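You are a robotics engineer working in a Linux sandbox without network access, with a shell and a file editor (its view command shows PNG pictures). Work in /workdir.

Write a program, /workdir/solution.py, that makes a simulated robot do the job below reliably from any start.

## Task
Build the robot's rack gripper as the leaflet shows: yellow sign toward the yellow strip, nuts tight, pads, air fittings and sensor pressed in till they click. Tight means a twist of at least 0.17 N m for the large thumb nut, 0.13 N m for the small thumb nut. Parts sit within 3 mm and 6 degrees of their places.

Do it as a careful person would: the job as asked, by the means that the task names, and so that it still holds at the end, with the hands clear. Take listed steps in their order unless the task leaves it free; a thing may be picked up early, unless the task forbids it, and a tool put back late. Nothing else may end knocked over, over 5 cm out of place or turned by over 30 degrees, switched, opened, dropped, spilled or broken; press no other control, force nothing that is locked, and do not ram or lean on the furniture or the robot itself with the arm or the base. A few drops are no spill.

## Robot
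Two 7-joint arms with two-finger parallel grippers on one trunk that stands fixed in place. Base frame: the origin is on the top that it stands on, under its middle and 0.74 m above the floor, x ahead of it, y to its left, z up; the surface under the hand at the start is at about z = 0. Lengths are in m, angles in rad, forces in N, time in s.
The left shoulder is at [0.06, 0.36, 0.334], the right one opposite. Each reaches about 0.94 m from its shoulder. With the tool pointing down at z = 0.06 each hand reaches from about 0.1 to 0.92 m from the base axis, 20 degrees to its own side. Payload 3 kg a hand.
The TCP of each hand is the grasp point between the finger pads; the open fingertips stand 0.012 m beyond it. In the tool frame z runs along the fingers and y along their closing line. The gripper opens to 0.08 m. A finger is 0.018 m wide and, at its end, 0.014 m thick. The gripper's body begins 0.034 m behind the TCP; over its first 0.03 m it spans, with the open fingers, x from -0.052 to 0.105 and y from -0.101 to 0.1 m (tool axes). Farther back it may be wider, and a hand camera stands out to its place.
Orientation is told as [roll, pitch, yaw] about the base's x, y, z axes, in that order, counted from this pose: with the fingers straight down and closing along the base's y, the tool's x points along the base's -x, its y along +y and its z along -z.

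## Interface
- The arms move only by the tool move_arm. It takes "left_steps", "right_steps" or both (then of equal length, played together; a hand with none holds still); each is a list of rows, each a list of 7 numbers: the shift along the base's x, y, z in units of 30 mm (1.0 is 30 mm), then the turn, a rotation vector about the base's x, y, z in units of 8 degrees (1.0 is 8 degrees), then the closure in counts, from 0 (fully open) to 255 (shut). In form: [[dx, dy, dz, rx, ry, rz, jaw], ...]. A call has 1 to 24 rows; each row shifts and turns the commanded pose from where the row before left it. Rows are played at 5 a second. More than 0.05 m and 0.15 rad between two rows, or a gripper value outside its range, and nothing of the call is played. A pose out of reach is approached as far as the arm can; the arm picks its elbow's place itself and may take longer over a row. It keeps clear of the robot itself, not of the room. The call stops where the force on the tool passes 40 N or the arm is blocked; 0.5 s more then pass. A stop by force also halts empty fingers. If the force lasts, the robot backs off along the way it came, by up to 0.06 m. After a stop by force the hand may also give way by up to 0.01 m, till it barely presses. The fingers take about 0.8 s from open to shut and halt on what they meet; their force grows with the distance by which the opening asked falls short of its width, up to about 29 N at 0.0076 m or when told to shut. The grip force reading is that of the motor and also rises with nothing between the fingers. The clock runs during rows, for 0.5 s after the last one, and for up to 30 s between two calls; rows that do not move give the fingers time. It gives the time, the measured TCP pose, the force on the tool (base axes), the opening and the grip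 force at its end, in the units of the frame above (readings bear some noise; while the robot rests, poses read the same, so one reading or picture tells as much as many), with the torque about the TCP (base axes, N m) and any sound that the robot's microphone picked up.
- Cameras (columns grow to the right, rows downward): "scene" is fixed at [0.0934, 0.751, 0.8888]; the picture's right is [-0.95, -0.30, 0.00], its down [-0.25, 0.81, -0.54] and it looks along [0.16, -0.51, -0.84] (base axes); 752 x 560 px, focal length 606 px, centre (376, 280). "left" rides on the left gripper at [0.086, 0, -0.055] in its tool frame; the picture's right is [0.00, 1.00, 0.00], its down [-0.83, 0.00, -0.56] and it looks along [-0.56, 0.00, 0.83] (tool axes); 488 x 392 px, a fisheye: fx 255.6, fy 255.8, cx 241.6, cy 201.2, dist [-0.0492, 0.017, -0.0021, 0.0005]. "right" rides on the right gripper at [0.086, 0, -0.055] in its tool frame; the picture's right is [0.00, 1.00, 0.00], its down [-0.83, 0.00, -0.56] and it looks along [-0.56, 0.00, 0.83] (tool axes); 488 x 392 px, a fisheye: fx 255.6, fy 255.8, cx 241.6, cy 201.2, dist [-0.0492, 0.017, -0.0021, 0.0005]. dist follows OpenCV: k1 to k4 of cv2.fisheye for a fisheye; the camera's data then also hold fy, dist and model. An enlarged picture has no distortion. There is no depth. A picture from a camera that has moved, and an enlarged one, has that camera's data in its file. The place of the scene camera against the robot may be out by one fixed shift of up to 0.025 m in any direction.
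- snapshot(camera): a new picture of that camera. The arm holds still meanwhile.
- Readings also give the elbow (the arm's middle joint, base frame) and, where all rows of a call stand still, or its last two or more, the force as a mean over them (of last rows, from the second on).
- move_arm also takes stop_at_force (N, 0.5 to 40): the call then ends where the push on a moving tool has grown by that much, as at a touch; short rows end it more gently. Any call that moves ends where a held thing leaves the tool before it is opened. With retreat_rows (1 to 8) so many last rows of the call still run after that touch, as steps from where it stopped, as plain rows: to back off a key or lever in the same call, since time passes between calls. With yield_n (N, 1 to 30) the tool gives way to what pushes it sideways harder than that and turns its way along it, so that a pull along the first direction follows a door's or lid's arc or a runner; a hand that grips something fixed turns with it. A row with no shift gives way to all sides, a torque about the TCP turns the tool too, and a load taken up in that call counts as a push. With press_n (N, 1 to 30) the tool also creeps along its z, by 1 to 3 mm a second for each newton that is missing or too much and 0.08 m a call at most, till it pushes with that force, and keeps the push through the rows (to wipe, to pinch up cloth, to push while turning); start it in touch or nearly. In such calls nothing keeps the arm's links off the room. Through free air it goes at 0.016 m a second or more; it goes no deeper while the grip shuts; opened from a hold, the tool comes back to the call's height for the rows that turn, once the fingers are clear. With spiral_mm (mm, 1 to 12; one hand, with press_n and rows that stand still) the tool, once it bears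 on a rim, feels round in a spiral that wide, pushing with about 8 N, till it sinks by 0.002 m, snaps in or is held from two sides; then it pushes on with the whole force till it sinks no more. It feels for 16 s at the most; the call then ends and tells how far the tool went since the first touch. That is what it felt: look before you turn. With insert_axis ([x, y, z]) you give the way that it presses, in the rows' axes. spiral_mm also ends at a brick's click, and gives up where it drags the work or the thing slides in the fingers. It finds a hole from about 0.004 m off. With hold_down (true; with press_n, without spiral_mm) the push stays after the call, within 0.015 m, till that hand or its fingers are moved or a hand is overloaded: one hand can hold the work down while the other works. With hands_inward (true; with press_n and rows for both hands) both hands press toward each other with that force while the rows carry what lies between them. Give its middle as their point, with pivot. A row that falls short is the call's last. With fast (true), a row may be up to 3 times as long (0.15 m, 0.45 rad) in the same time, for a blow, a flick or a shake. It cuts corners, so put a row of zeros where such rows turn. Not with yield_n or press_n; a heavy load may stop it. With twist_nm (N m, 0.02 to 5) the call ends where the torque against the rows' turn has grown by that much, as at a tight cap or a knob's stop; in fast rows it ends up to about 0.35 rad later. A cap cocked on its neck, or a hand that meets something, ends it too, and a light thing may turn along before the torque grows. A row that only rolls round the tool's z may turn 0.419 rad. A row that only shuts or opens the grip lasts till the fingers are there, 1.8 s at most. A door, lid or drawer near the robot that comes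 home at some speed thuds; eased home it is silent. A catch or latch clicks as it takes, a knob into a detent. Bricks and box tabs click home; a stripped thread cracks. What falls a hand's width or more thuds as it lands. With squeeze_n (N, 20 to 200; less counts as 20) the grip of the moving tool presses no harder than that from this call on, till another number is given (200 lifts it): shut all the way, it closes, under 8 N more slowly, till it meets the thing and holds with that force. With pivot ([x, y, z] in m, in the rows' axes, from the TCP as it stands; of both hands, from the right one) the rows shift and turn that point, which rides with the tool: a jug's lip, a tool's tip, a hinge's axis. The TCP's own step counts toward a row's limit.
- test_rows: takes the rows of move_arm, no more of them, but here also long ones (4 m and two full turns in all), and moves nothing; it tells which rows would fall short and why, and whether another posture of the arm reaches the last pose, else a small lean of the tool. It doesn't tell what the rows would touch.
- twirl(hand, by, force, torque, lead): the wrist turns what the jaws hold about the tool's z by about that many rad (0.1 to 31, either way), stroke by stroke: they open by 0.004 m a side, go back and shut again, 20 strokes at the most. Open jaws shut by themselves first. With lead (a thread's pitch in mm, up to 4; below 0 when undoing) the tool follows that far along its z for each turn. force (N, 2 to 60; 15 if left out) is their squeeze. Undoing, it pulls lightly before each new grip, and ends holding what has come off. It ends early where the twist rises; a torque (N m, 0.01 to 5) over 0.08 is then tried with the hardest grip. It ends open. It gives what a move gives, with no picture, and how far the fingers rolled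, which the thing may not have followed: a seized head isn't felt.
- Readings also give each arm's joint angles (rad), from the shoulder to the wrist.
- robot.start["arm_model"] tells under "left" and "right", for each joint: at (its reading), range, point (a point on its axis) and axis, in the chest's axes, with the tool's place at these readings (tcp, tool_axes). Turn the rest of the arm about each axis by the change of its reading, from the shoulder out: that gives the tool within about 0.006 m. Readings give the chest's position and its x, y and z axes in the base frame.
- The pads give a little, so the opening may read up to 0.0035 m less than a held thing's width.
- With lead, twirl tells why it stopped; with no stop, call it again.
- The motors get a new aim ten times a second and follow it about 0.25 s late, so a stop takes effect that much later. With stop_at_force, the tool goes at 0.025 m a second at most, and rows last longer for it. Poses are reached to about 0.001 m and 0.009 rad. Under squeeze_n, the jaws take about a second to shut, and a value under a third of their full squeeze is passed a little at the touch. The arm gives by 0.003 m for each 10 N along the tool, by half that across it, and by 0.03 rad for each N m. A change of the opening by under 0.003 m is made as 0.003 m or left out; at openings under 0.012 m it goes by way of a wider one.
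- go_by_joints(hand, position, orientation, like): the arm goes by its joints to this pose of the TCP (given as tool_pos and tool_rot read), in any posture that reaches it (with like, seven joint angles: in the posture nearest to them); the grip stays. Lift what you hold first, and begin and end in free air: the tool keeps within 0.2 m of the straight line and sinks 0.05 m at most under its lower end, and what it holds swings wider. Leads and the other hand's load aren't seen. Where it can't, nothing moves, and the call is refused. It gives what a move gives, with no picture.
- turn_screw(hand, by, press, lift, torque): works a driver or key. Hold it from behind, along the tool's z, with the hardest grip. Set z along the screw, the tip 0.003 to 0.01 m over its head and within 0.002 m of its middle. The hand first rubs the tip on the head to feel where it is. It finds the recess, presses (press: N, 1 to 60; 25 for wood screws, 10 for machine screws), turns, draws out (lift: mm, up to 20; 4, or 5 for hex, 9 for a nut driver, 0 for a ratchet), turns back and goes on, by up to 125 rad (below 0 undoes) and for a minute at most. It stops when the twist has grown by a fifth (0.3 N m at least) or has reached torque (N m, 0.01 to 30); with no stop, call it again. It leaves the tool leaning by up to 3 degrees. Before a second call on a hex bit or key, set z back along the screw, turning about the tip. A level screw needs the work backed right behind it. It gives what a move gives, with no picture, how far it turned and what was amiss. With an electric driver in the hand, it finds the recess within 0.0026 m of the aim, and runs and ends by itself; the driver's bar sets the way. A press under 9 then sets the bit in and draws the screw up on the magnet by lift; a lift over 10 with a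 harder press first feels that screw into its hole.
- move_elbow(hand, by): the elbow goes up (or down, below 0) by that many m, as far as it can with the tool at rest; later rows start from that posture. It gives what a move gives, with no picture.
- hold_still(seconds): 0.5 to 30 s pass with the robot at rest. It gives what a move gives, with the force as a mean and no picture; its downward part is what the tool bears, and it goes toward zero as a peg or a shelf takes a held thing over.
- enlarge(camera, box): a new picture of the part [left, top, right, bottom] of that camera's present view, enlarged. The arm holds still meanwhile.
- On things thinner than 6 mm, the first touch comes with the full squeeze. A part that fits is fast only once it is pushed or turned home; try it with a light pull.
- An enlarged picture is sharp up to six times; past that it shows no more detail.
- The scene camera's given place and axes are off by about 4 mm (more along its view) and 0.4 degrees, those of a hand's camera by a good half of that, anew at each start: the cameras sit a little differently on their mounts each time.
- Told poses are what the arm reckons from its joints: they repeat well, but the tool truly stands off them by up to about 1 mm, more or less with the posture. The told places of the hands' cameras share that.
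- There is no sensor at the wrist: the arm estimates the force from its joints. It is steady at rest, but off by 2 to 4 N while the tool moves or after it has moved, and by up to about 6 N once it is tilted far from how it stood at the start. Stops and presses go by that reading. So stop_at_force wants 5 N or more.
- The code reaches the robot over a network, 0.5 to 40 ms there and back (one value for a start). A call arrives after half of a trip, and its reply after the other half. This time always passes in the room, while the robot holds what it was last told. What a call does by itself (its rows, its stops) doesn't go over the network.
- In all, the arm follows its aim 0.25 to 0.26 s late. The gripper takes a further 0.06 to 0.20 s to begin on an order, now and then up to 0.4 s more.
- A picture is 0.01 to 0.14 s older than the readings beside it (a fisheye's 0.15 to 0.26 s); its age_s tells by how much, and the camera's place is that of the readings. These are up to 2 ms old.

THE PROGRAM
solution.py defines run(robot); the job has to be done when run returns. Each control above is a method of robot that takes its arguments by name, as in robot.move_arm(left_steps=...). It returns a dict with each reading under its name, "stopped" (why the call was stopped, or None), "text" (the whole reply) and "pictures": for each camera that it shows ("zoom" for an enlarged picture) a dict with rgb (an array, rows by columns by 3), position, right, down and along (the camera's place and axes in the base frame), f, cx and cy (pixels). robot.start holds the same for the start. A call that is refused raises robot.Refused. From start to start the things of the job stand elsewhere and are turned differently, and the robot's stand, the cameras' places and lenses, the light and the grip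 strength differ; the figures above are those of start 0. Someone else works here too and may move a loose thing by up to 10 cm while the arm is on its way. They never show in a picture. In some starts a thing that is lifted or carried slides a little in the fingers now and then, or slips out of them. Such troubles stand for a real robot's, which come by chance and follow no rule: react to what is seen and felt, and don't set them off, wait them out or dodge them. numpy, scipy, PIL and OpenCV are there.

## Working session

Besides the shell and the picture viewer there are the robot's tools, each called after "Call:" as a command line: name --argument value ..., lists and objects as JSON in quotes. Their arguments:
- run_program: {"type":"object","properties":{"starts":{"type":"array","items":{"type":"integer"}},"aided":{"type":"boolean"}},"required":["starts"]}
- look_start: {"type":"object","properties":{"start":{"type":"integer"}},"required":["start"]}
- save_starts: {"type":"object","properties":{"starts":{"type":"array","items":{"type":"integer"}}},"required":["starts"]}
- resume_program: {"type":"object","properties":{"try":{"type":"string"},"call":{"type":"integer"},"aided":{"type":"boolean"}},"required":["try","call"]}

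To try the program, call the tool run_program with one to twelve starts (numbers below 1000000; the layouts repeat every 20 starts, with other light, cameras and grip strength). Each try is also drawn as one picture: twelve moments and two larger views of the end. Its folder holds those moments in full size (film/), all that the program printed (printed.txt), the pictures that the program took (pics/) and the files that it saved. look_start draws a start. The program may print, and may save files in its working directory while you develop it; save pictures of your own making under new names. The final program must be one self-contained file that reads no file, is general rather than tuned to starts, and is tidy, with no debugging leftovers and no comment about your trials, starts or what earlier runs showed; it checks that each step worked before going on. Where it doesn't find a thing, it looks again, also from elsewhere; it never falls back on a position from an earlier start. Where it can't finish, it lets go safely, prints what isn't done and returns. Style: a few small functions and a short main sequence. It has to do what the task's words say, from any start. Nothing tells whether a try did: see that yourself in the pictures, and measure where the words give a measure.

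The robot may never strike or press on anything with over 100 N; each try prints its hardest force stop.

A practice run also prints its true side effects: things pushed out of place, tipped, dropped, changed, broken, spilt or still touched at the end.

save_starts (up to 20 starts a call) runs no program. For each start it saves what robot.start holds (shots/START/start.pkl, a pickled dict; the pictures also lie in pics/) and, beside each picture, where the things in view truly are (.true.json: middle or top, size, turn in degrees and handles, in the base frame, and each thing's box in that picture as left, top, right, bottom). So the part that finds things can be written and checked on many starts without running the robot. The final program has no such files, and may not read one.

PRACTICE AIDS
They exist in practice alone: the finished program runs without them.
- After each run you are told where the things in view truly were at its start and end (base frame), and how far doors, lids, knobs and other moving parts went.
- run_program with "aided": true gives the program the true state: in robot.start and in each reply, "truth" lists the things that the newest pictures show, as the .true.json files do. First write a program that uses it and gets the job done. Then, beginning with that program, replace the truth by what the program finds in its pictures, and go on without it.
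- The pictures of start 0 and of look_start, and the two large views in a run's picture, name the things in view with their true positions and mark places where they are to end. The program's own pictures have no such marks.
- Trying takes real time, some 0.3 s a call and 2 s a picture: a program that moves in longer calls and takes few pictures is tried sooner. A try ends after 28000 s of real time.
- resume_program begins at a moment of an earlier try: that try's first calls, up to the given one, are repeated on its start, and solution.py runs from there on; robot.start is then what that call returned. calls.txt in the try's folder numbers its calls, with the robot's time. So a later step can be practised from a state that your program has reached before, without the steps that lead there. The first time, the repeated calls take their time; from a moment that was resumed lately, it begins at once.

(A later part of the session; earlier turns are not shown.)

```bash
cd /workdir && cat src/f_arm.py src/g_room.py src/h_bench.py
```

```text
# ---------------------------------------------------------------- one arm and its camera

FRAME = np.array([488, 392])
OPEN = 80 * MM


def jaw_for(gap):
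    return int(np.clip(round(255 * (1 - gap / OPEN)), 0, 255))


def lean(yaw, tilt=0.0):
    """The tool's rotation with its camera at the heading yaw + 180 degrees; a tilt above 0 lifts the camera."""
    return turn(Z * yaw) @ turn(Y * tilt) @ DOWN


def aimed(point, yaw, tilt, distance):
    """The tool pose from which the camera looks straight at a point."""
    rotation = lean(yaw, tilt)
    return pose(point - rotation @ (CAMERA[:3, 3] + distance * CAMERA[:3, 2]), rotation)


def yaw_and_tilt(tool):
    """A tool's rotation as a tilt (a level rotation vector) followed by a yaw."""
    rotation = tool[:3, :3] @ DOWN
    tilt = aligning(Z, rotation[:, 2])
    yaw = heading((tilt.T @ rotation)[:, 0])
    return yaw, turn(-Z * yaw) @ Rotation.from_matrix(tilt).as_rotvec()


def between(start, end, step=45 * MM):
    """Poses along the straight way between two, without the first."""
    shift, spin = end[:3, 3] - start[:3, 3], turn_between(start, end)
    count = int(max(1, np.ceil(norm(shift) / step), np.ceil(norm(spin) / 0.14)))
    shares = np.arange(1, count + 1)[:, None] / count
    return list(pose(start[:3, 3] + shares * shift, turn(shares * spin) @ start[:3, :3]))


class Arm:
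    def __init__(self, robot, hand, readings):
        self.robot, self.hand, self.readings = robot, hand, readings
        self.kinematics = Kinematics(readings["arm_model"][hand], np.array(readings["chest position"]))
        self.lens = robot.start["pictures"][hand]
        self.side = 1 if hand == "left" else -1
        self.jaw, self.mount, self.strains, self.misses = 0, CAMERA, {}, []
        self.held = self.hold = self.first_hold = self.origin = None
        self.clicks = 0

    def read(self, name):
        return self.readings[f"{self.hand}_{name}"]

    @property
    def tool(self):
        return pose(self.read("tool_pos"), Rotation.from_euler("xyz", self.read("tool_rot")).as_matrix() @ DOWN)

    @property
    def gap(self):
        return self.read("finger_gap")

    @property
    def joints(self):
        return np.array(self.read("joint angles"))

    def call(self, control, **arguments):
        try:
            reply = getattr(self.robot, control)(**arguments)
        except self.robot.Refused as refusal:
            raise Trouble(f"{control} was refused: {refusal}") from None
        self.readings.update(reply)
        self.clicks += any(sound in str(reply.get("heard")) for sound in ("snap", "click"))
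        if self.held and "left the tool" in str(reply.get("stopped")):
            raise Missing(self.release(), "slipped out of the hand")
        return reply

    def release(self):
        """Notes that the held thing is left where it now is."""
        thing, self.held = self.held, None
        if thing:
            thing.at = self.tool @ self.hold
        return thing

    def strain(self, goal):
        """How hard a pose is to reach (inf: too hard); poses like those that the robot has ruled out count as harder."""
        key = np.round(goal[:3] * (12, 12, 12, 60)).astype(int).tobytes()
        if key not in self.strains:
            likeness = [np.exp(-np.sum(((miss - goal) * (2, 2, 2, 15)) ** 2)) for miss in self.misses]
            self.strains[key] = self.kinematics.strain(goal) + 3 * sum(likeness)
        return self.strains[key]

    def shun(self, goal):
        self.misses.append(goal)
        self.strains.clear()

    def reaches(self, goal):
        if any(self.can_follow(self.arc(goal, 0.16, other_way)) for other_way in (False, True)):
            return True
        self.shun(goal)
        return False

    def can_follow(self, path):
        return "every row is in reach" in self.call("test_rows", **{f"{self.hand}_steps": self.rows(path)})["text"]

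    def rows(self, path):
        path = np.array([self.tool] + list(path))
        steps = np.hstack([np.diff(path[:, :3, 3], axis=0) / (30 * MM), turn_between(path[:-1], path[1:]) / (8 * DEG)])
        return [[*map(float, step), self.jaw] for step in steps]

    def play(self, rows, **options):
        for first in range(0, len(rows), 24):
            reply = self.call("move_arm", **{f"{self.hand}_steps": rows[first:first + 24]}, **options)
            if reply["stopped"] or "out of reach" in reply["text"]:
                break
        return reply

    def move(self, *goals, step=45 * MM, **options):
        path = [at for leg in zip((self.tool, *goals), goals) for at in between(*leg, step)]
        return self.play(self.rows(path + path[-1:] * 3), **options)

    def stay(self, count=1, **options):
        return self.play([[0, 0, 0, 0, 0, 0, self.jaw]] * count, **options)

    def settle(self, goal, point=(0, 0, 0), tolerance=0.3 * MM, tries=4):
        """Corrects the pose till a point that rides with the tool is at its goal."""
        for _ in range(tries):
            if norm(carry(self.tool, point) - carry(goal, point)) < tolerance and norm(turn_between(self.tool, goal)) < 0.012:
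                break
            self.move(goal)

    def grip(self, gap, **options):
        self.jaw = jaw_for(gap)
        return self.stay(**options)

    def unwind(self):
        """Goes up and then by the joints to an easy posture."""
        self.move(shifted(self.tool, Z * max(0, 0.36 - self.tool[2, 3])))
        yaw = float(heading(self.tool[:3, 3] - self.kinematics.shoulder)) / 2
        position = self.kinematics.shoulder + turn(Z * yaw) @ (0.45, 0, 0.08)
        self.call("go_by_joints", hand=self.hand, position=position.tolist(), orientation=[0, 0, yaw],
                  like=[-self.side * yaw, *self.kinematics.rest[1:].tolist()])

    def middle_yaw(self, point):
        """The tool's yaw over a point at which the wrist is halfway between its ends."""
        return heading(point - self.kinematics.shoulder) - self.side * 45 * DEG

    def roll(self, angle):
        """Rows that turn the tool about the upright."""
        count = int(abs(angle) / 0.38) + 1
        return [[0, 0, 0, 0, 0, float(angle / count / (8 * DEG)), self.jaw]] * count

    def arc(self, goal, height, other_way=False):
        """Poses up to a height, round the arm's base and down to a goal; the wrist unwinds, unless told the other way."""
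        ends = []
        for at in (self.tool, goal):
            offset, (yaw, tilt) = at[:3, 3] - self.kinematics.shoulder, yaw_and_tilt(at)
            bearing, middle = heading(offset), self.middle_yaw(at[:3, 3])
            ends.append([bearing, norm(offset[:2]), max(at[2, 3], height), middle + wrap(yaw - middle), *tilt])
        ends = np.array(ends)
        ends[1, 3] -= other_way * np.copysign(2 * np.pi, ends[1, 3] - ends[0, 3])
        count = int(np.clip(np.ceil(max(abs(ends[1] - ends[0]) / (0.25, 0.15, 0.15, 0.5, 0.5, 0.5, 1))), 1, 14))
        path, farthest = [], max(self.tool[0, 3], goal[0, 3], 0.5)
        for bearing, radius, z, yaw, *tilt in np.linspace(*ends, count + 1):
            x, y, _ = self.kinematics.shoulder + turn(Z * bearing) @ X * radius
            path.append(pose((min(x, farthest), y, z), turn(Z * yaw) @ turn(tilt) @ DOWN))
        return path[int(height <= self.tool[2, 3]):] + [goal] * int(height > goal[2, 3])

    def outline(self):
        """Points on the hand and on what it holds, in the tool's frame."""
        load = [carry(self.hold, self.held.shape.cloud[::4])] if self.held else []
        return np.concatenate([HAND_POINTS[::2], jaw_points(self.gap)[::3], *load])

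    def picture(self, point, span):
        """An enlarged view, about span wide, of the place round a point."""
        local = carry(inverse(self.tool @ CAMERA), point)
        angle = np.arccos(unit(local)[2])
        bent = angle * np.polyval([*self.lens["dist"][::-1], 1], angle ** 2)
        half = np.clip(self.lens["f"] * np.arctan(span / 2 / norm(local)), 41, 195)
        middle = np.array([self.lens["cx"], self.lens["cy"]]) + self.lens["f"] * bent * unit(local[:2])
        middle = np.clip(middle, half + 0.5, FRAME - half - 0.5)
        box = np.concatenate([middle - half, middle + half]).tolist()
        view = View(self.call("enlarge", camera=self.hand, box=box)["pictures"]["zoom"], self.mount, self.gap)
        if self.held:
            self.held.at = view.tool @ self.hold
        return view

    def calibrate(self, views, plate):
        """Finds how the camera truly sits on the hand, from views of the plate; gives the plate's pose."""
        for reach in (10, 5, 2.5, 1.5):
            pivot, slip = carry(plate, PLATE.middle), self.mount @ inverse(CAMERA)
            information = np.diag(np.array([0.05, 0.05, MM, 0.003, 0.003, 0.3] + [3 * MM] * 3 + [0.008] * 3) ** -2.0)
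            pull = -information @ np.concatenate([Z * plate[2, 3], np.cross(Z, plate[:3, 2]), slip[:3, 3], turn_between(np.eye(4), slip)])
            for view in views:
                seen = fit(PLATE, plate, [view], reach * MM, (5 * MM,) * 3 + (0.02,) * 3)
                rows = edge_equations(PLATE, seen, view, 0.5 * MM, pivot)[0]
                spread = np.linalg.inv(rows.T @ rows + np.eye(6)) + np.diag([0.2 * MM] * 3 + [0.001] * 3) ** 2
                spread /= max(share_borne_out(PLATE, seen, view) - 0.5, 0.01) ** 2 * 8
                axes = view.tool[:3, :3]
                link = np.block([[np.eye(6), -np.block([[axes, np.cross(axes.T, pivot - view.tool[:3, 3]).T], [0 * axes, axes]])]])
                information += link.T @ np.linalg.solve(spread, link)
                pull += link.T @ np.linalg.solve(spread, np.append(carry(seen, PLATE.middle) - pivot, turn_between(plate, seen)))
            step = np.linalg.solve(information, pull)
            self.mount, plate = pose(step[6:9], turn(step[9:])) @ self.mount, nudged(plate, step[:6], pivot)
            for view in views:
                view.camera = view.tool @ self.mount
        return plate


# ---------------------------------------------------------------- room to move

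CORNER, CELLS = np.array([-0.1, -0.9]), np.array([1000, 1800])


def shell(xs, ys, zs, spacing):
    """Points all over the faces of a box."""
    limits = np.array([xs, ys, zs], float)
    points = grid(*[np.linspace(low, high, int(np.ceil((high - low) / spacing)) + 1) for low, high in limits])
    return points[(points[:, :, None] == limits).any((1, 2))] * MM


JAW_POINTS = np.concatenate([shell((-9, 9), (0, 14.5), (-5, 12), 2.5), shell((-11, 11), (8, 21), (-14, -5), 3),
                             shell((-11, 11), (11, 27), (-34, -14), 3.5)])
HAND_POINTS = np.concatenate(
    [shell((-21, 21), (-104, 104), (-75, -34), 7), shell((-32, 32), (-104, 104), (-150, -75), 14),
     shell((-53, -28), (-17, 17), (-81, -44), 6), shell((70, 93), (-17, 17), (-90, -48), 7),
     shell((93, 107), (-17, 17), (-80, -54), 7), shell((20, 75), (-17, 17), (-100, -65), 10),
     lathe([(55, z) for z in range(-150, -300, -15)], sides=20) * MM])


def jaw_points(gap):
    points = JAW_POINTS + Y * gap / 2
    return np.concatenate([points, points * (1, -1, 1)])


@lru_cache(maxsize=400)
def stamps(shape, at):
    """The height of each solid of a shape, as patches of the millimetre grid."""
    at, patches = np.frombuffer(at).reshape(4, 4), []
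    for corners, planes in zip(shape.solids, shape.planes):
        cells = (carry(at, corners)[:, :2] - CORNER) / MM
        low, high = np.clip([np.floor(cells.min(0)), np.ceil(cells.max(0)) + 1], 0, CELLS).astype(int)
        points = grid(*map(np.arange, low, high)) * MM + CORNER
        top, bottom = np.full(len(points), np.inf), np.full(len(points), -np.inf)
        for normal, offset in zip(planes[:, :3] @ at[:3, :3].T, planes[:, 3]):
            level = (normal @ at[:3, 3] - offset - points @ normal[:2]) / (normal[2] if abs(normal[2]) > 1e-6 else 1e-6)
            top, bottom = (top, np.maximum(bottom, level)) if normal[2] < -1e-6 else (np.minimum(top, level), bottom)
        patches.append((tuple(map(slice, low, high)), np.where(top > bottom, top, 0).reshape(high - low)))
    return patches


class Relief:
    """How high some things stand on the table. From a pose that is clear of it, the way straight up is clear too."""

    def __init__(self, things):
        self.widened = {0: np.zeros(CELLS, np.float32)}
        for thing in things:
            for window, heights in stamps(thing.shape, thing.at.tobytes()):
                self.widened[0][window] = np.maximum(self.widened[0][window], heights)

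    def height(self, points, margin=0):
        """The greatest height within margin (mm) of each point."""
        if margin not in self.widened:
            form = cv2.MORPH_ELLIPSE if 1 < margin < 7 else cv2.MORPH_RECT
            self.widened[margin] = cv2.dilate(self.widened[0], cv2.getStructuringElement(form, (2 * margin + 1,) * 2))
        cells = np.clip(((points[..., :2] - CORNER) / MM + 0.5).astype(int), 0, CELLS - 1)
        return self.widened[margin][cells[..., 0], cells[..., 1]]

    def room(self, points, margin=0):
        return (points[..., 2] - self.height(points, margin)).min(-1)

    def admits(self, tool, gap, margin=1):
        return (self.room(carry(tool, jaw_points(gap)), margin) > 0.6 * MM
                and self.room(carry(tool, HAND_POINTS), margin + 3) > (1 + margin) * MM)


# ---------------------------------------------------------------- both arms among the things

FRAME_POSTS = [Thing(Kind("robot", Shape([("white", lathe([(radius, 0), (radius, 420)], at))], spacing=10)), np.eye(4))
               for radius, at in ((38, (0, 0)), (80, (60, 360)), (80, (60, -360)))]

WALL = Kind("wall", Shape([("white", block((0, 250), (-900, 900), (0, 900)))], spacing=100))
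SAFE_HEIGHT = 0.11


class Bench:
    def __init__(self, robot):
        readings = dict(robot.start)
        self.arms = [Arm(robot, hand, readings) for hand in HANDS]
        self.plate, self.busy, self.reliefs = Thing(KINDS["tool plate"], np.eye(4)), None, {}
        self.things = [self.plate]
        self.add_to_work(self.plate)

    def loose(self, kind):
        return [thing for thing in self.things if thing.kind is kind and not thing.fitted]

    def fitted(self, kind):
        return [thing for thing in self.things if thing.kind is kind and thing.fitted]

    def lacks(self):
        return [kind for kind in KINDS.values() if kind.clamps and sum(thing.kind is kind for thing in self.things) < kind.count]

    def forget(self, things):
        self.things = [thing for thing in self.things if thing not in things]

    def add_to_work(self, thing):
        """Takes note of a fitted part. The work is the plate with all such parts, as one thing."""
        thing.fitted, solids, outlines = True, [], []
        for part in (part for part in self.things if part.fitted):
            at = inverse(self.plate.at) @ part.at
            for total, items in zip((solids, outlines), part.shape.recipe):
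                total += [(mark, carry(at, corners * MM) / MM) for mark, corners in items]
        self.work = Thing(Kind("work", Shape(solids, outlines, 2)), self.plate.at)

    def place_work(self, at):
        change = levelled(at, at[2, 3]) @ inverse(self.plate.at)
        for thing in [self.work] + [thing for thing in self.things if thing.fitted]:
            thing.at = levelled(change @ thing.at, (change @ thing.at)[2, 3])

    def reaches(self, arm, *goals):
        self.use(arm)
        return all(map(arm.reaches, goals))

    def relief(self, *without):
        things = [thing for thing in self.things + FRAME_POSTS if thing not in (*without, *(arm.held for arm in self.arms))]
        key = b"".join(thing.at.tobytes() for thing in things)
        self.reliefs[key] = self.reliefs.pop(key, None) or Relief(things)
        self.reliefs = dict(list(self.reliefs.items())[-4:])
        return self.reliefs[key]

    def park(self, arm):
        self.travel(arm, pose((0.25, 0.68 * arm.side, 0.42), lean(45 * DEG * arm.side)), 0.3)

    def use(self, arm):
        """Takes the other arm out of this one's way, and this one out of a twisted posture."""
        if self.busy is not arm:
            self.park(self.arms[arm is self.arms[0]])
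        self.busy = arm
        if abs(arm.joints[2]) > 0.9 and not arm.held:
            arm.unwind()

    def is_clear(self, arm, path):
        """Whether the hand and its load keep off everything on the way, the straight ways up and down aside."""
        path = [at for leg in zip([arm.tool] + path, path) if norm((leg[1] - leg[0])[:2]).max() > 1e-6
                for at in [leg[0]] + between(*leg, 12 * MM)]
        return not path or self.relief().room(carry(np.array(path), arm.outline()), 7).min() > 7 * MM

    def route(self, arm, goal, lowest, then):
        for other_way in (False, True):
            paths = (arm.arc(goal, height, other_way) for height in np.arange(lowest, 0.45, 0.02))
            path = next((path for path in paths if self.is_clear(arm, path)), None)
            if path and arm.can_follow([*path, *then]):
                return path
        return None

    def travel(self, arm, goal, lowest=0.0, then=()):
        """Goes to a pose in free air, as low as is safe, in a posture that also reaches the poses that are to follow."""
        for _ in range(2):
            if self.follow(arm, self.route(arm, goal, lowest, then)):
                return
            arm.unwind()
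        arm.shun([goal, *then][-1])
        raise Trouble(f"the {arm.hand} arm finds no way to its goal")

    @staticmethod
    def follow(arm, path):
        """Goes along a path, if there is one; gives whether the hand has come to its end."""
        if path and arm.move(*path)["stopped"]:
            arm.shun(path[-1])
            raise Blocked(f"the {arm.hand} arm was stopped on its way")
        return bool(path) and norm((arm.tool - path[-1])[:3, 3]) < 12 * MM and norm(turn_between(arm.tool, path[-1])) < 0.15

    def outlooks(self, arm, point, distance):
        """Tool poses for a view of a point from above, and for slanting views from all round it."""
        def usable(poses):
            return [at for at in poses if arm.strain(at) < 1.1 and self.relief().room(carry(at, arm.outline()), 7) > 15 * MM]

        yaws = arm.middle_yaw(point) + np.arange(-160, 161, 20) * DEG
        above = sorted(usable(aimed(point, yaw, CAMERA_SLANT, distance) for yaw in yaws), key=arm.strain)
        ring = [at for yaw in yaws for at in usable(aimed(point, yaw, tilt, distance) for tilt in (0, 0.2))[:1]]
        if len(ring) < 6:
            ring += usable(aimed(point, yaw, 1.1, distance + 0.05) for yaw in yaws)
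        return above[:1], ring

    def look_round(self, point, span, distance, arms=None):
        """A view from above and three slanting ones, by the arm that gets round the point best."""
        options = {arm: self.outlooks(arm, point, distance) for arm in arms or self.arms}
        arm = max(options, key=lambda arm: 8 * len(options[arm][0]) + min(len(options[arm][1]), 13) + 2.5 * (arm is self.busy))
        above, ring = options[arm]
        sides = np.unique((np.array([0.1, 0.5, 0.9]) * len(ring)).astype(int)) if ring else []
        self.use(arm)
        views = []
        for at in above + [ring[side] for side in sides]:
            if self.follow(arm, self.route(arm, at, SAFE_HEIGHT, ())):
                views.append(arm.picture(point, span))
            else:
                arm.shun(at)
        return views
```

```bash
cd /workdir && cat src/i_find.py src/j_plan.py
```

```text
# ---------------------------------------------------------------- finding the things

SMALL_KINDS = [kind for kind in KINDS.values() if kind.small]
LARGE_KINDS = [KINDS[name] for name in ("adapter plate", "gripper body", "gripper leaflet", "finger parts board",
                                        "gripper body board")]
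LEVELS = (11 * MM, 0.0, 18 * MM)
Sighting = namedtuple("Sighting", "score share thing")
score_of = attrgetter("score")


def loose_marks(view, things):
    """The pixels on edges that belong to none of these things."""
    claimed = np.zeros(view.size[::-1], np.uint8)
    width = int(np.ceil(2.5 + 2.5 * MM / view.pixel_size(view.on_level(view.size / 2, 0))))
    for shape, at in [(thing.shape, thing.at) for thing in things] + [screen[:2] for screen in view.screens]:
        lines = view.project(carry(at, shape.edge[shape.edges_from(carry(inverse(at), view.eye))]))[0]
        for pixel in lines[(abs(lines) < 2000).all(1)].astype(int):
            cv2.circle(claimed, pixel.tolist(), width, 1, -1)
        for patch in shape.cover:
            pixels, depth = view.project(carry(at, patch))
            if depth.min() > 0.02:
                outline = cv2.convexHull(pixels.astype(np.int32))
                cv2.polylines(cv2.fillConvexPoly(claimed, outline, 1), [outline], True, 1, 2 * width)
    return (view.edges[0] > 0.55) & (claimed == 0)


def sighting(thing, views, others):
    """Weighs a pose by the views, and by whether the thing then rests on something, neither sunk nor afloat."""
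    seen, found = sum(evidence(thing.shape, thing.at, view) for view in views) + (1e-6, 0)
    points = carry(thing.at, thing.kind.bulk)
    gaps = np.min([points[:, 2]] + [other.shape.distance(carry(inverse(other.at), points)) for other in others
                                    if norm(other.middle - thing.middle) < other.shape.radius + thing.shape.radius], axis=0)
    doubt = np.clip(2 * (gaps < -1.5 * MM).mean() - 0.06, 0, 0.25) + 0.1 * np.clip(gaps.min() / (2 * MM) - 1, 0, 1)
    share = found / seen - doubt * thing.kind.small
    return Sighting((share - 0.45) * seen, share, thing)


def refined(kind, at, views, others, level=False):
    slack = (0.2 * MM, 0.001) if level else (4 * MM, 0.25)
    reach, rounds = (3 * kind.step, 14) if level else (1.2 * kind.step, 9)
    at = fit(kind.shape, at, views, reach, (kind.step * 2,) * 2 + slack[:1] + slack[1:] * 2 + (0.25,), rounds)
    return max((sighting(Thing(kind, at @ double), views, others) for double in kind.doubles), key=score_of)


def polished(thing, views, others):
    """The best that comes of fitting a thing anew from poses round about its own."""
    starts = [nudged(thing.at, np.append(0 * axis, 0.2 * axis), thing.middle) for axis in (X, Y, Z, -X, -Y, -Z)]
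    starts += [thing.at @ double for double in thing.kind.doubles]
    return max((refined(thing.kind, at, views, others) for at in starts), key=score_of)


def overlap(one, other):
    if norm(one.middle - other.middle) > one.shape.radius + other.shape.radius:
        return False
    sunk = [(b.shape.distance(carry(inverse(b.at) @ a.at, a.shape.cloud)) < -MM).mean() for a, b in ((one, other), (other, one))]
    return max(sunk) > 0.04 or norm(one.middle - other.middle) < 9 * MM


def places_for(kind, view, middle, radius, others):
    """Spots round a point, on the table or on what stands there, where the view shows a sign of such a thing."""
    relief, places = Relief(others), middle * (1, 1, 0) + grid(*[np.arange(-radius, radius, kind.step)] * 2, [0])
    places = places[norm((places - middle)[:, :2]) < radius]
    levels = np.round([relief.height(places + step) for step in grid(*[(-0.4, 0, 0.4)] * 2, [0]) * kind.shape.radius], 3)
    levels = np.sort(levels, axis=0)[::4] if kind.small else np.arange(0, levels.max() + 0.03, 8 * MM)[:, None]
    places = np.unique(np.concatenate([places + Z * level[:, None] for level in levels]), axis=0)
    places = places[view.frames(places + 10 * MM * Z)]
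    columns, rows = view.project(places + 10 * MM * Z)[0].astype(int).T
    tints, signs = np.bincount(kind.shape.tint + 1)[1:], [loose_marks(view, [other for other in others if not other.fitted])]
    if len(tints) and kind.small:
        signs.append(cv2.morphologyEx((view.tints[tints.argmax()] > 0.5).astype(np.uint8), cv2.MORPH_OPEN, np.ones((2, 2))))
    distances = [cv2.distanceTransform(1 - sign.astype(np.uint8), cv2.DIST_L2, 3)[rows, columns] for sign in signs]
    return places[np.max(distances, axis=0) * view.pixel_size(middle) < 0.45 * kind.shape.radius]


def recognise(kinds, views, middle, radius, others):
    """The things of these kinds that lie within a radius of a point, among some others that are known."""
    first, views = views[0], [view.behind([other for other in others if other.fitted]) for view in views]
    found, things = [], []
    for kind in kinds:
        places = places_for(kind, first, middle, radius + 5 * MM, others)
        stances = kind.stances(90 if kind.shape is ADAPTER else 180)
        found += [refined(kind, at, views, others) for at in guesses(kind, stances, views, places, 12)]
    taken = [other for other in others if other.kind.small and other.shape is not FINGER]
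    for _, share, thing in sorted(found, key=score_of, reverse=True):
        if share > 0.45 and not any(overlap(thing, other) for other in things + taken):
            _, share, thing = polished(thing, views, others)
            things += [thing] * bool(share > 0.56 and not any(overlap(thing, other) for other in things + taken))
    return [thing for thing in things if norm((thing.middle - middle)[:2]) < radius][:sum(kind.count for kind in kinds)]


def inspect(bench, point, kind):
    """Looks closely at a place from all sides, and notes what lies there: small parts, or else a thing of this kind."""
    kinds, radius, span = (SMALL_KINDS, 50 * MM, 0.15) if kind.small else ([kind], 40 * MM, 0.24)
    kinds = [kind for kind in kinds if len(bench.fitted(kind)) < kind.count]
    point = np.append(point[:2], min(0.7 * bench.relief().height(point, 6), 0.07) + 15 * MM)
    views = bench.look_round(point, span, 0.23 if kind.small else 0.26)
    if views:
        if norm(point - bench.plate.middle) < 0.1:
            with suppress(Missing):
                check_work(bench, views[0], 6 * MM)
        others = [thing for thing in bench.things if thing.fitted or thing.kind not in kinds]
        found = recognise(kinds, views, point, radius, others)
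        bench.forget([old for old in bench.things if old not in others and (
            norm((old.middle - point)[:2]) < radius - 6 * MM or any(overlap(old, new) for new in found))])
        bench.things += found


def overview(bench, offset):
    """Pictures of the whole table from high up, each with the arm that took it."""
    left, right = bench.arms
    pictures = []
    for arm, x, y, tilt, distance, span in ((right, 0.4, -0.25, CAMERA_SLANT, 0.42, 0.48), (right, 0.4, 0.1, CAMERA_SLANT, 0.42, 0.48),
                                            (right, 0.52, 0.1, 0.2, 0.52, 0.8), (left, 0.4, 0.45, CAMERA_SLANT, 0.42, 0.48)):
        point = np.array([x, y, 0]) + offset
        bench.use(arm)
        bench.travel(arm, aimed(point, 0, tilt, distance), 0.33)
        pictures.append((arm, arm.picture(point - X * 0.08 * (span < 0.5), span)))
    return pictures


def large_thing(kind, views, known):
    """The best sighting of an upright large thing; one that stands on the table is sought beside those known."""
    levels = [0.0] if kind.floor else LEVELS
    places = grid(np.arange(0.1, 0.75, kind.step), np.arange(-0.45, 0.7, kind.step), levels[:1])
    places = places[Relief([thing for thing in known if thing.kind.floor and kind.floor]).height(places, 50) == 0]
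    poses = [at for view in views for at in guesses(kind, kind.stances(0), [view], places[view.frames(places)], 4)]
    poses = [at for number, at in enumerate(poses) if all(apart(kind, at, other) > kind.step for other in poses[:number])]
    best = max((refined(kind, at, views, [], True) for at in poses), key=score_of)
    return max(best, *(refined(kind, levelled(best.thing.at, z), views, [], True) for z in levels), key=score_of)


def cloth_heap(views):
    """A heap that holds whatever the views show of the cloth."""
    points = []
    for view in views:
        mask = cv2.morphologyEx((view.tints[TINTS.index("teal")] > 0.5).astype(np.uint8), cv2.MORPH_OPEN, np.ones((13, 13)))
        points += list(view.on_level(np.argwhere(mask)[::7, ::-1].astype(float), 0.03)[:, :2] / MM)
    if len(points) < 30:
        return []
    rim = np.array(points)[ConvexHull(points).vertices]
    layers = [np.insert(rim.mean(0) + share * (rim - rim.mean(0)), 2, z, 1) for share, z in ((1.05, 0), (1.05, 50), (0.6, 145))]
    return [Thing(Kind("cloth", Shape([("teal", np.vstack(layers))], spacing=10)), np.eye(4))]


def unexplained(views, things):
    """Points of the table where the views show something unknown, and how strongly; straight lines hardly count."""
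    points, weights = [], []
    for view in views:
        marks = loose_marks(view, things + FRAME_POSTS)
        total, *lean = (cv2.blur((marks * part).astype(np.float32), (21, 21))
                        for part in (1, np.cos(2 * view.edges[1]), np.sin(2 * view.edges[1])))
        points.append(view.on_level(np.argwhere(marks)[:, ::-1].astype(float), 15 * MM))
        weights.append((total - np.hypot(*lean))[marks])
    points, weights = np.concatenate(points), np.concatenate(weights)
    inside = ((points[:, :2] > (0.06, -0.44)) & (points[:, :2] < (0.68, 0.66))).all(1)
    return points, weights * inside * (Relief(FRAME_POSTS).height(points, 25) == 0)


def find_large_things(bench, views, kinds):
    """Finds the loose things of these kinds anew, and takes the wall to be right behind the farthest thing."""
    parts = []
    for kind in kinds:
        bench.forget(bench.loose(kind) + bench.loose(WALL))
        if not bench.fitted(kind):
            _, share, thing = large_thing(kind, [view.behind(parts) for view in views], bench.things)
            bench.things += [thing] * bool(share > (0.4 if kind.floor else 0.6))
            parts += bench.loose(kind) * (not kind.floor)
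    boards = Relief([thing for thing in bench.things if thing.kind.floor and thing.kind in LARGE_KINDS])
    for part in parts:
        level = boards.height(carry(part.at, 0.8 * part.shape.cloud)).max()
        part.at = refined(part.kind, levelled(part.at, level), views, [], True).thing.at
    ends = [carry(thing.at, thing.shape.corners)[:, 0].max() for thing in bench.things if thing.kind.name in KINDS]
    bench.things.append(Thing(WALL, flat(max(*ends, 0.68) + 10 * MM, 0)))


def find_small_parts(bench, views):
    """Inspects one unknown spot of the views after the other, and then the work, till no small part is lacking."""
    visited, on_work = [], list(carry(bench.plate.at, grid(*[(-40 * MM, 40 * MM)] * 2, [0])))
    while any(kind.small for kind in bench.lacks()) and on_work:
        points, weights = unexplained(views, bench.things)
        weights *= norm(points[:, None] - np.array(visited + [9 * X])).min(1) > 35 * MM
        if weights.max() < 0.04 or len(visited) > 15:
            visited.append(on_work.pop())
        else:
            near = points[(norm(points - points[weights.argmax()]) < 50 * MM) & (weights > min(0.1, 0.7 * weights.max()))]
            visited.append((near.min(0) + near.max(0)) / 2)
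        inspect(bench, visited[-1], SMALL_KINDS[0])


def find_work(bench, views):
    _, share, work = max((large_thing(bench.work.kind, [view], []) for view in views), key=score_of)
    if share < 0.45:
        raise Trouble("the tool plate isn't in sight")
    bench.place_work(work.at)


def survey(bench, offset=0 * X):
    """Finds the things on the table, and sets the hands' cameras right by the plate."""
    pictures = overview(bench, offset)
    views = [view for _, view in pictures]
    bench.things = [thing for thing in bench.things if thing.kind.name in KINDS] + cloth_heap(views)
    find_work(bench, views)
    find_large_things(bench, views[:3], [KINDS["gripper leaflet"]])
    for arm in [arm for arm in bench.arms if arm.mount is CAMERA]:
        close_ups = bench.look_round(bench.plate.middle, 0.25, 0.25, [arm])
        if len(close_ups) < 2:
            raise Trouble(f"the {arm.hand} hand gets no good look at the tool plate")
        bench.place_work(arm.calibrate(close_ups, bench.plate.at))
    for arm, view in pictures:
        view.camera = view.tool @ arm.mount
    find_large_things(bench, views, LARGE_KINDS)
    for view in views:
        view.clue_maps.clear()
    find_small_parts(bench, views[:2] + views[3:])


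# ---------------------------------------------------------------- choosing a grip

HAND_CORNERS = HAND_POINTS[ConvexHull(HAND_POINTS).vertices][::2]
STEEPEST = 62 * DEG
Move = namedtuple("Move", "cost thing arm grip width opening goal rough", defaults=[False])
cost_of = attrgetter("cost")


def tilt_of(tools):
    return np.arccos(np.clip(-tools[..., 2, 2], -1, 1))


def toppled(kind, at):
    """The stance that a thing falls into when it is let go in a pose near one."""
    ups = (at[:3, :3] @ kind.twins[:, :3, :3] @ np.transpose(kind.rests)).swapaxes(1, 2).reshape(-1, 3)
    corners = carry(at, kind.bulk)
    spin = Rotation.from_matrix(aligning(ups[ups[:, 2].argmax()], Z)).as_rotvec()
    return nudged(at, np.append(0 * spin, spin * (norm(spin) < 0.5)), corners[corners[:, 2].argmin()])


def rough_grips(thing):
    """Pinches from all round on whatever of a part's top then lies between the pads; they may turn it as they shut."""
    found, stride = [], max(2 * MM, thing.shape.radius / 8)
    for yaw, tilt, roll in grid(np.arange(36) * 10 * DEG, (0, -0.6, 0.6), (0, -0.45, 0.45)):
        grip = inverse(thing.at) @ pose(thing.middle, lean(yaw, tilt) @ turn(X * roll))
        cloud = carry(inverse(grip), thing.shape.cloud)
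        for x in np.arange(-0.8, 0.81, stride / thing.shape.radius) * thing.shape.radius:
            strip = cloud[abs(cloud[:, 0] - x) < 9.5 * MM]
            for z in strip[:, 2].min() + np.array([-4, -1, 2, 5, 8]) * MM if len(strip) else ():
                points = strip[strip[:, 2] < z + 12.5 * MM] - (x, 0, z)
                inner = points[(abs(points[:, 0]) < 6.5 * MM) & (points[:, 2] < 9.5 * MM), 1]
                if len(inner) > 10 and 4 * MM < np.ptp(points[:, 1]) < 60 * MM:
                    low, high = points[:, 1].min(), points[:, 1].max()
                    touches = [points[abs(points[:, 1] - end) < MM, ::2].mean(0) for end in (low, high)]
                    skew, wedge = norm(touches[1] - touches[0]) / (high - low), (high - low - np.ptp(inner)) / (3 * MM)
                    at = grip @ pose((x, (low + high) / 2, z))
                    lever = norm((thing.at @ at)[:2, 3] - thing.middle[:2]) / (30 * MM)
                    if skew < 1 and wedge < 0.6:
                        found.append((at, high - low, 1.5 + 3 * skew + 3 * wedge + lever + 0.1 * (8 - z / MM + strip[:, 2].min() / MM)))
    return [np.array(column) for column in zip(*found)]


def roughly_clear(relief, tools, widths):
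    tips = grid((-9 * MM, 9 * MM), SIDES, [12 * MM]) * (1 + Y * (np.reshape(widths, (-1, 1, 1)) / 2 + 8 * MM - 1))
    return (relief.room(carry(tools, tips), 1) > 0.6 * MM) & (relief.room(carry(tools, HAND_CORNERS), 4) > 2 * MM)


def fouls(kind, grip, width):
    """Whether a grip touches its part with more than the pads."""
    for points, gap in ((jaw_points(width + 1.6 * MM), 0), (HAND_POINTS, 3 * MM)):
        points = carry(grip, points)
        points = points[norm(points - kind.shape.middle) < kind.shape.radius + gap]
        if len(points) and kind.shape.distance(points).min() < gap:
            return True
    return False


def tightness(relief, tool, width):
    """What it costs to have the open hand at a pose (inf: no room), and how far it may be open there."""
    for cost, spare, margin in ((0, 16, 4), (0.2, 10, 4), (0.5, 10, 1), (0.7, 16, 1), (1.0, 6, 1)):
        opening = max(width + spare * MM, 13 * MM)
        if relief.admits(tool, opening, margin):
            return cost, opening
    return np.inf, None


def candidates(bench, thing, stances, grips, widths, flaws):
    """Grips that may do, the most promising first: the cost so far, the grip's number and the row of its goals."""
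    picks = thing.at @ grips
    usable = np.nonzero((tilt_of(picks) < STEEPEST) & (abs(picks[:, 2, 1]) < 0.6))[0]
    usable = usable[roughly_clear(bench.relief(), picks[usable], widths[usable] + 2 * MM)]
    costs = flaws[usable] + tilt_of(picks[usable]) ** 2 + 3 * abs(picks[usable, 2, 1])
    found = []
    for row, goals in enumerate(stances):
        places, leaning = goals[0] @ grips[usable], norm(turn_between(goals[0], toppled(thing.kind, goals[0]))) > 0.1
        fine = (tilt_of(places) < STEEPEST) & (abs(places[:, 2, 1]) < (0.2 if grips is thing.kind.grips[0] else 0.6))
        fine[fine] = carry(places[fine], HAND_CORNERS)[..., 2].min(-1) > 2 * MM
        found += zip((costs + 0.9 * leaning + tilt_of(places) ** 2 + 3 * abs(places[:, 2, 1]))[fine], usable[fine], repeat(row))
    return sorted(found)


def best_moves(bench, thing, stances, extras=0.0, count=1, grips=None):
    """The easiest ways to take a thing to the best few of some goals, each under the number of its column.
    stances: rows of goals that differ by yaw and shift only; extras: what each column costs on top."""
    here, rest, grips, best = bench.relief(), bench.relief(thing), grips or thing.kind.grips, {}
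    extras, reached = np.broadcast_to(extras, stances.shape[1]), np.full(stances.shape[1] + count, np.inf)
    for cost, index, row in candidates(bench, thing, stances, *grips)[:6000]:
        limit = np.sort(reached)[count - 1]
        allowance = np.minimum(reached[:-count], limit) - extras - cost - 0.04 * min(limit, 4) - 0.04
        if allowance.max() < 0.2 * min(cost, 1):
            break
        grip, width = grips[0][index], grips[1][index]
        pick, places = thing.at @ grip, stances[row] @ grip
        strains = {arm: arm.strain(pick) + 0.2 * (arm is not bench.busy) for arm in bench.arms}
        if min(strains.values()) >= allowance.max() or not rest.admits(pick, width) or fouls(thing.kind, grip, width):
            continue
        cramp, opening = tightness(here, pick, width)
        ways = [(cramp + strain + arm.strain(places[column]), column, arm)
                for column in np.nonzero(roughly_clear(rest, places, width))[0]
                for arm, strain in strains.items() if cramp + strain < allowance[column]]
        ways = sorted((way for way in ways if way[0] < allowance[way[1]]), key=lambda way: way[0] + extras[way[1]])
        for effort, column, arm in ways[:12]:
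            total = cost + effort + extras[column] + tightness(rest, places[column], width)[0]
            if total < reached[column]:
                reached[column], best[column] = total, Move(total, thing, arm, grip, width, opening, stances[row, column])
    return best


def free_spots(bench, thing):
    """Level poses on a few bare places of the table, where a thing may be laid down with room round it."""
    relief, spots, size = bench.relief(thing), [], round(thing.shape.radius / MM)
    points = grid(np.arange(0.22, 0.6, 0.02), np.arange(-0.36, 0.56, 0.02), [0])
    poses = shifted(pose(rotation=turn(np.arange(12)[:, None] * 30 * DEG * Z)), points[:, None])
    footprint = thing.shape.cloud[::5] if not thing.kind.small else Z[None]
    bare = relief.height(carry(poses, footprint), 35 if thing.kind.small else 10).max(-1) == 0
    crowding = 10 * relief.height(points, size + 55) + 5 * relief.height(points, 110) + 2 * abs(points[:, 0] - 0.42)
    for number in np.argsort(crowding + norm(points - bench.plate.middle) + norm(points - thing.middle) / 2):
        if len(spots) < 3 and bare[number].any() and all(norm(points[number] - points[spot]) > 0.08 for spot in spots):
            spots.append(number)
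    return poses[spots][bare[spots]]


def stances_at(spots, kind, up, leans=()):
    """Rows of poses at the spots with an axis up, or leaning from that so little that the thing will fall into it."""
    return np.array([spots @ kind.resting(up, spin) @ twin for spin in [0 * X, *leans]
                     for twin in kind.twins[:1 if up[2] and not spin.any() else None]])


def plan_regrips(bench, thing, seat):
    """Moves that lay a thing down in the open; they count half, but include the cost of going on to the seat."""
    kind, lying, anchors, moves = thing.kind, thing.at, [(0, 1, seat)], []
    spots, toll = free_spots(bench, thing), 0.6 if kind.small else 1.3
    for up in kind.rests if len(spots) else ():
        onward = np.full(len(spots), 6.0)
        for cost, weight, thing.at in anchors:
            for column, move in best_moves(bench, thing, stances_at(spots, kind, up), count=5).items():
                onward[column] = min(onward[column], cost + weight * move.cost)
        if up[2]:
            anchors += [(onward.min() + toll, 0.5, spots[onward.argmin()] @ kind.resting(up, spin)) for spin in kind.leans]
        thing.at = lying
        found = best_moves(bench, thing, stances_at(spots, kind, up, kind.leans), 2 * (onward + toll)).values()
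        moves += [move._replace(cost=move.cost / 2) for move in found]
        if any(move.cost < anchors[-1][0] + 1.8 for move in moves):
            break
    return moves


def plan_clearing(bench, things):
    """Moves that take one of these things, or else a small neighbour, into the open just as it lies."""
    moves = []
    for other in bench.things:
        distance = min(norm(other.middle - thing.middle) for thing in things)
        if other in things or other.kind.small and not other.fitted and distance < 0.08:
            stances = stances_at(free_spots(bench, other), other.kind, other.at[2, :3])
            for rough in (False, True) if stances.size else ():
                found = best_moves(bench, other, stances, 100 * distance, grips=rough and rough_grips(other))
                moves += [move._replace(cost=2 + move.cost / 2, rough=rough) for move in found.values()]
    return moves


def next_move(bench, kind, seat, patient):
    """The best move that brings a part of this kind to the seat or, with patience, makes that easier."""
    things = bench.loose(kind)
    for _ in range(12 * bool(things)):
        moves = [move for thing in things for move in best_moves(bench, thing, (seat @ kind.twins)[None]).values()]
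        if not moves or patient and min(map(cost_of, moves)) > 1.6:
            moves += [move for thing in things for move in plan_regrips(bench, thing, seat)]
        if not moves or patient and min(map(cost_of, moves)) > 4.5:
            moves += plan_clearing(bench, things)
        move = min(moves, key=cost_of, default=None)
        if not move:
            break
        if bench.reaches(move.arm, move.thing.at @ move.grip, move.goal @ move.grip):
            return move
    raise Missing(things[0], "offers no grip") if things else Missing(Thing(kind, seat))
```

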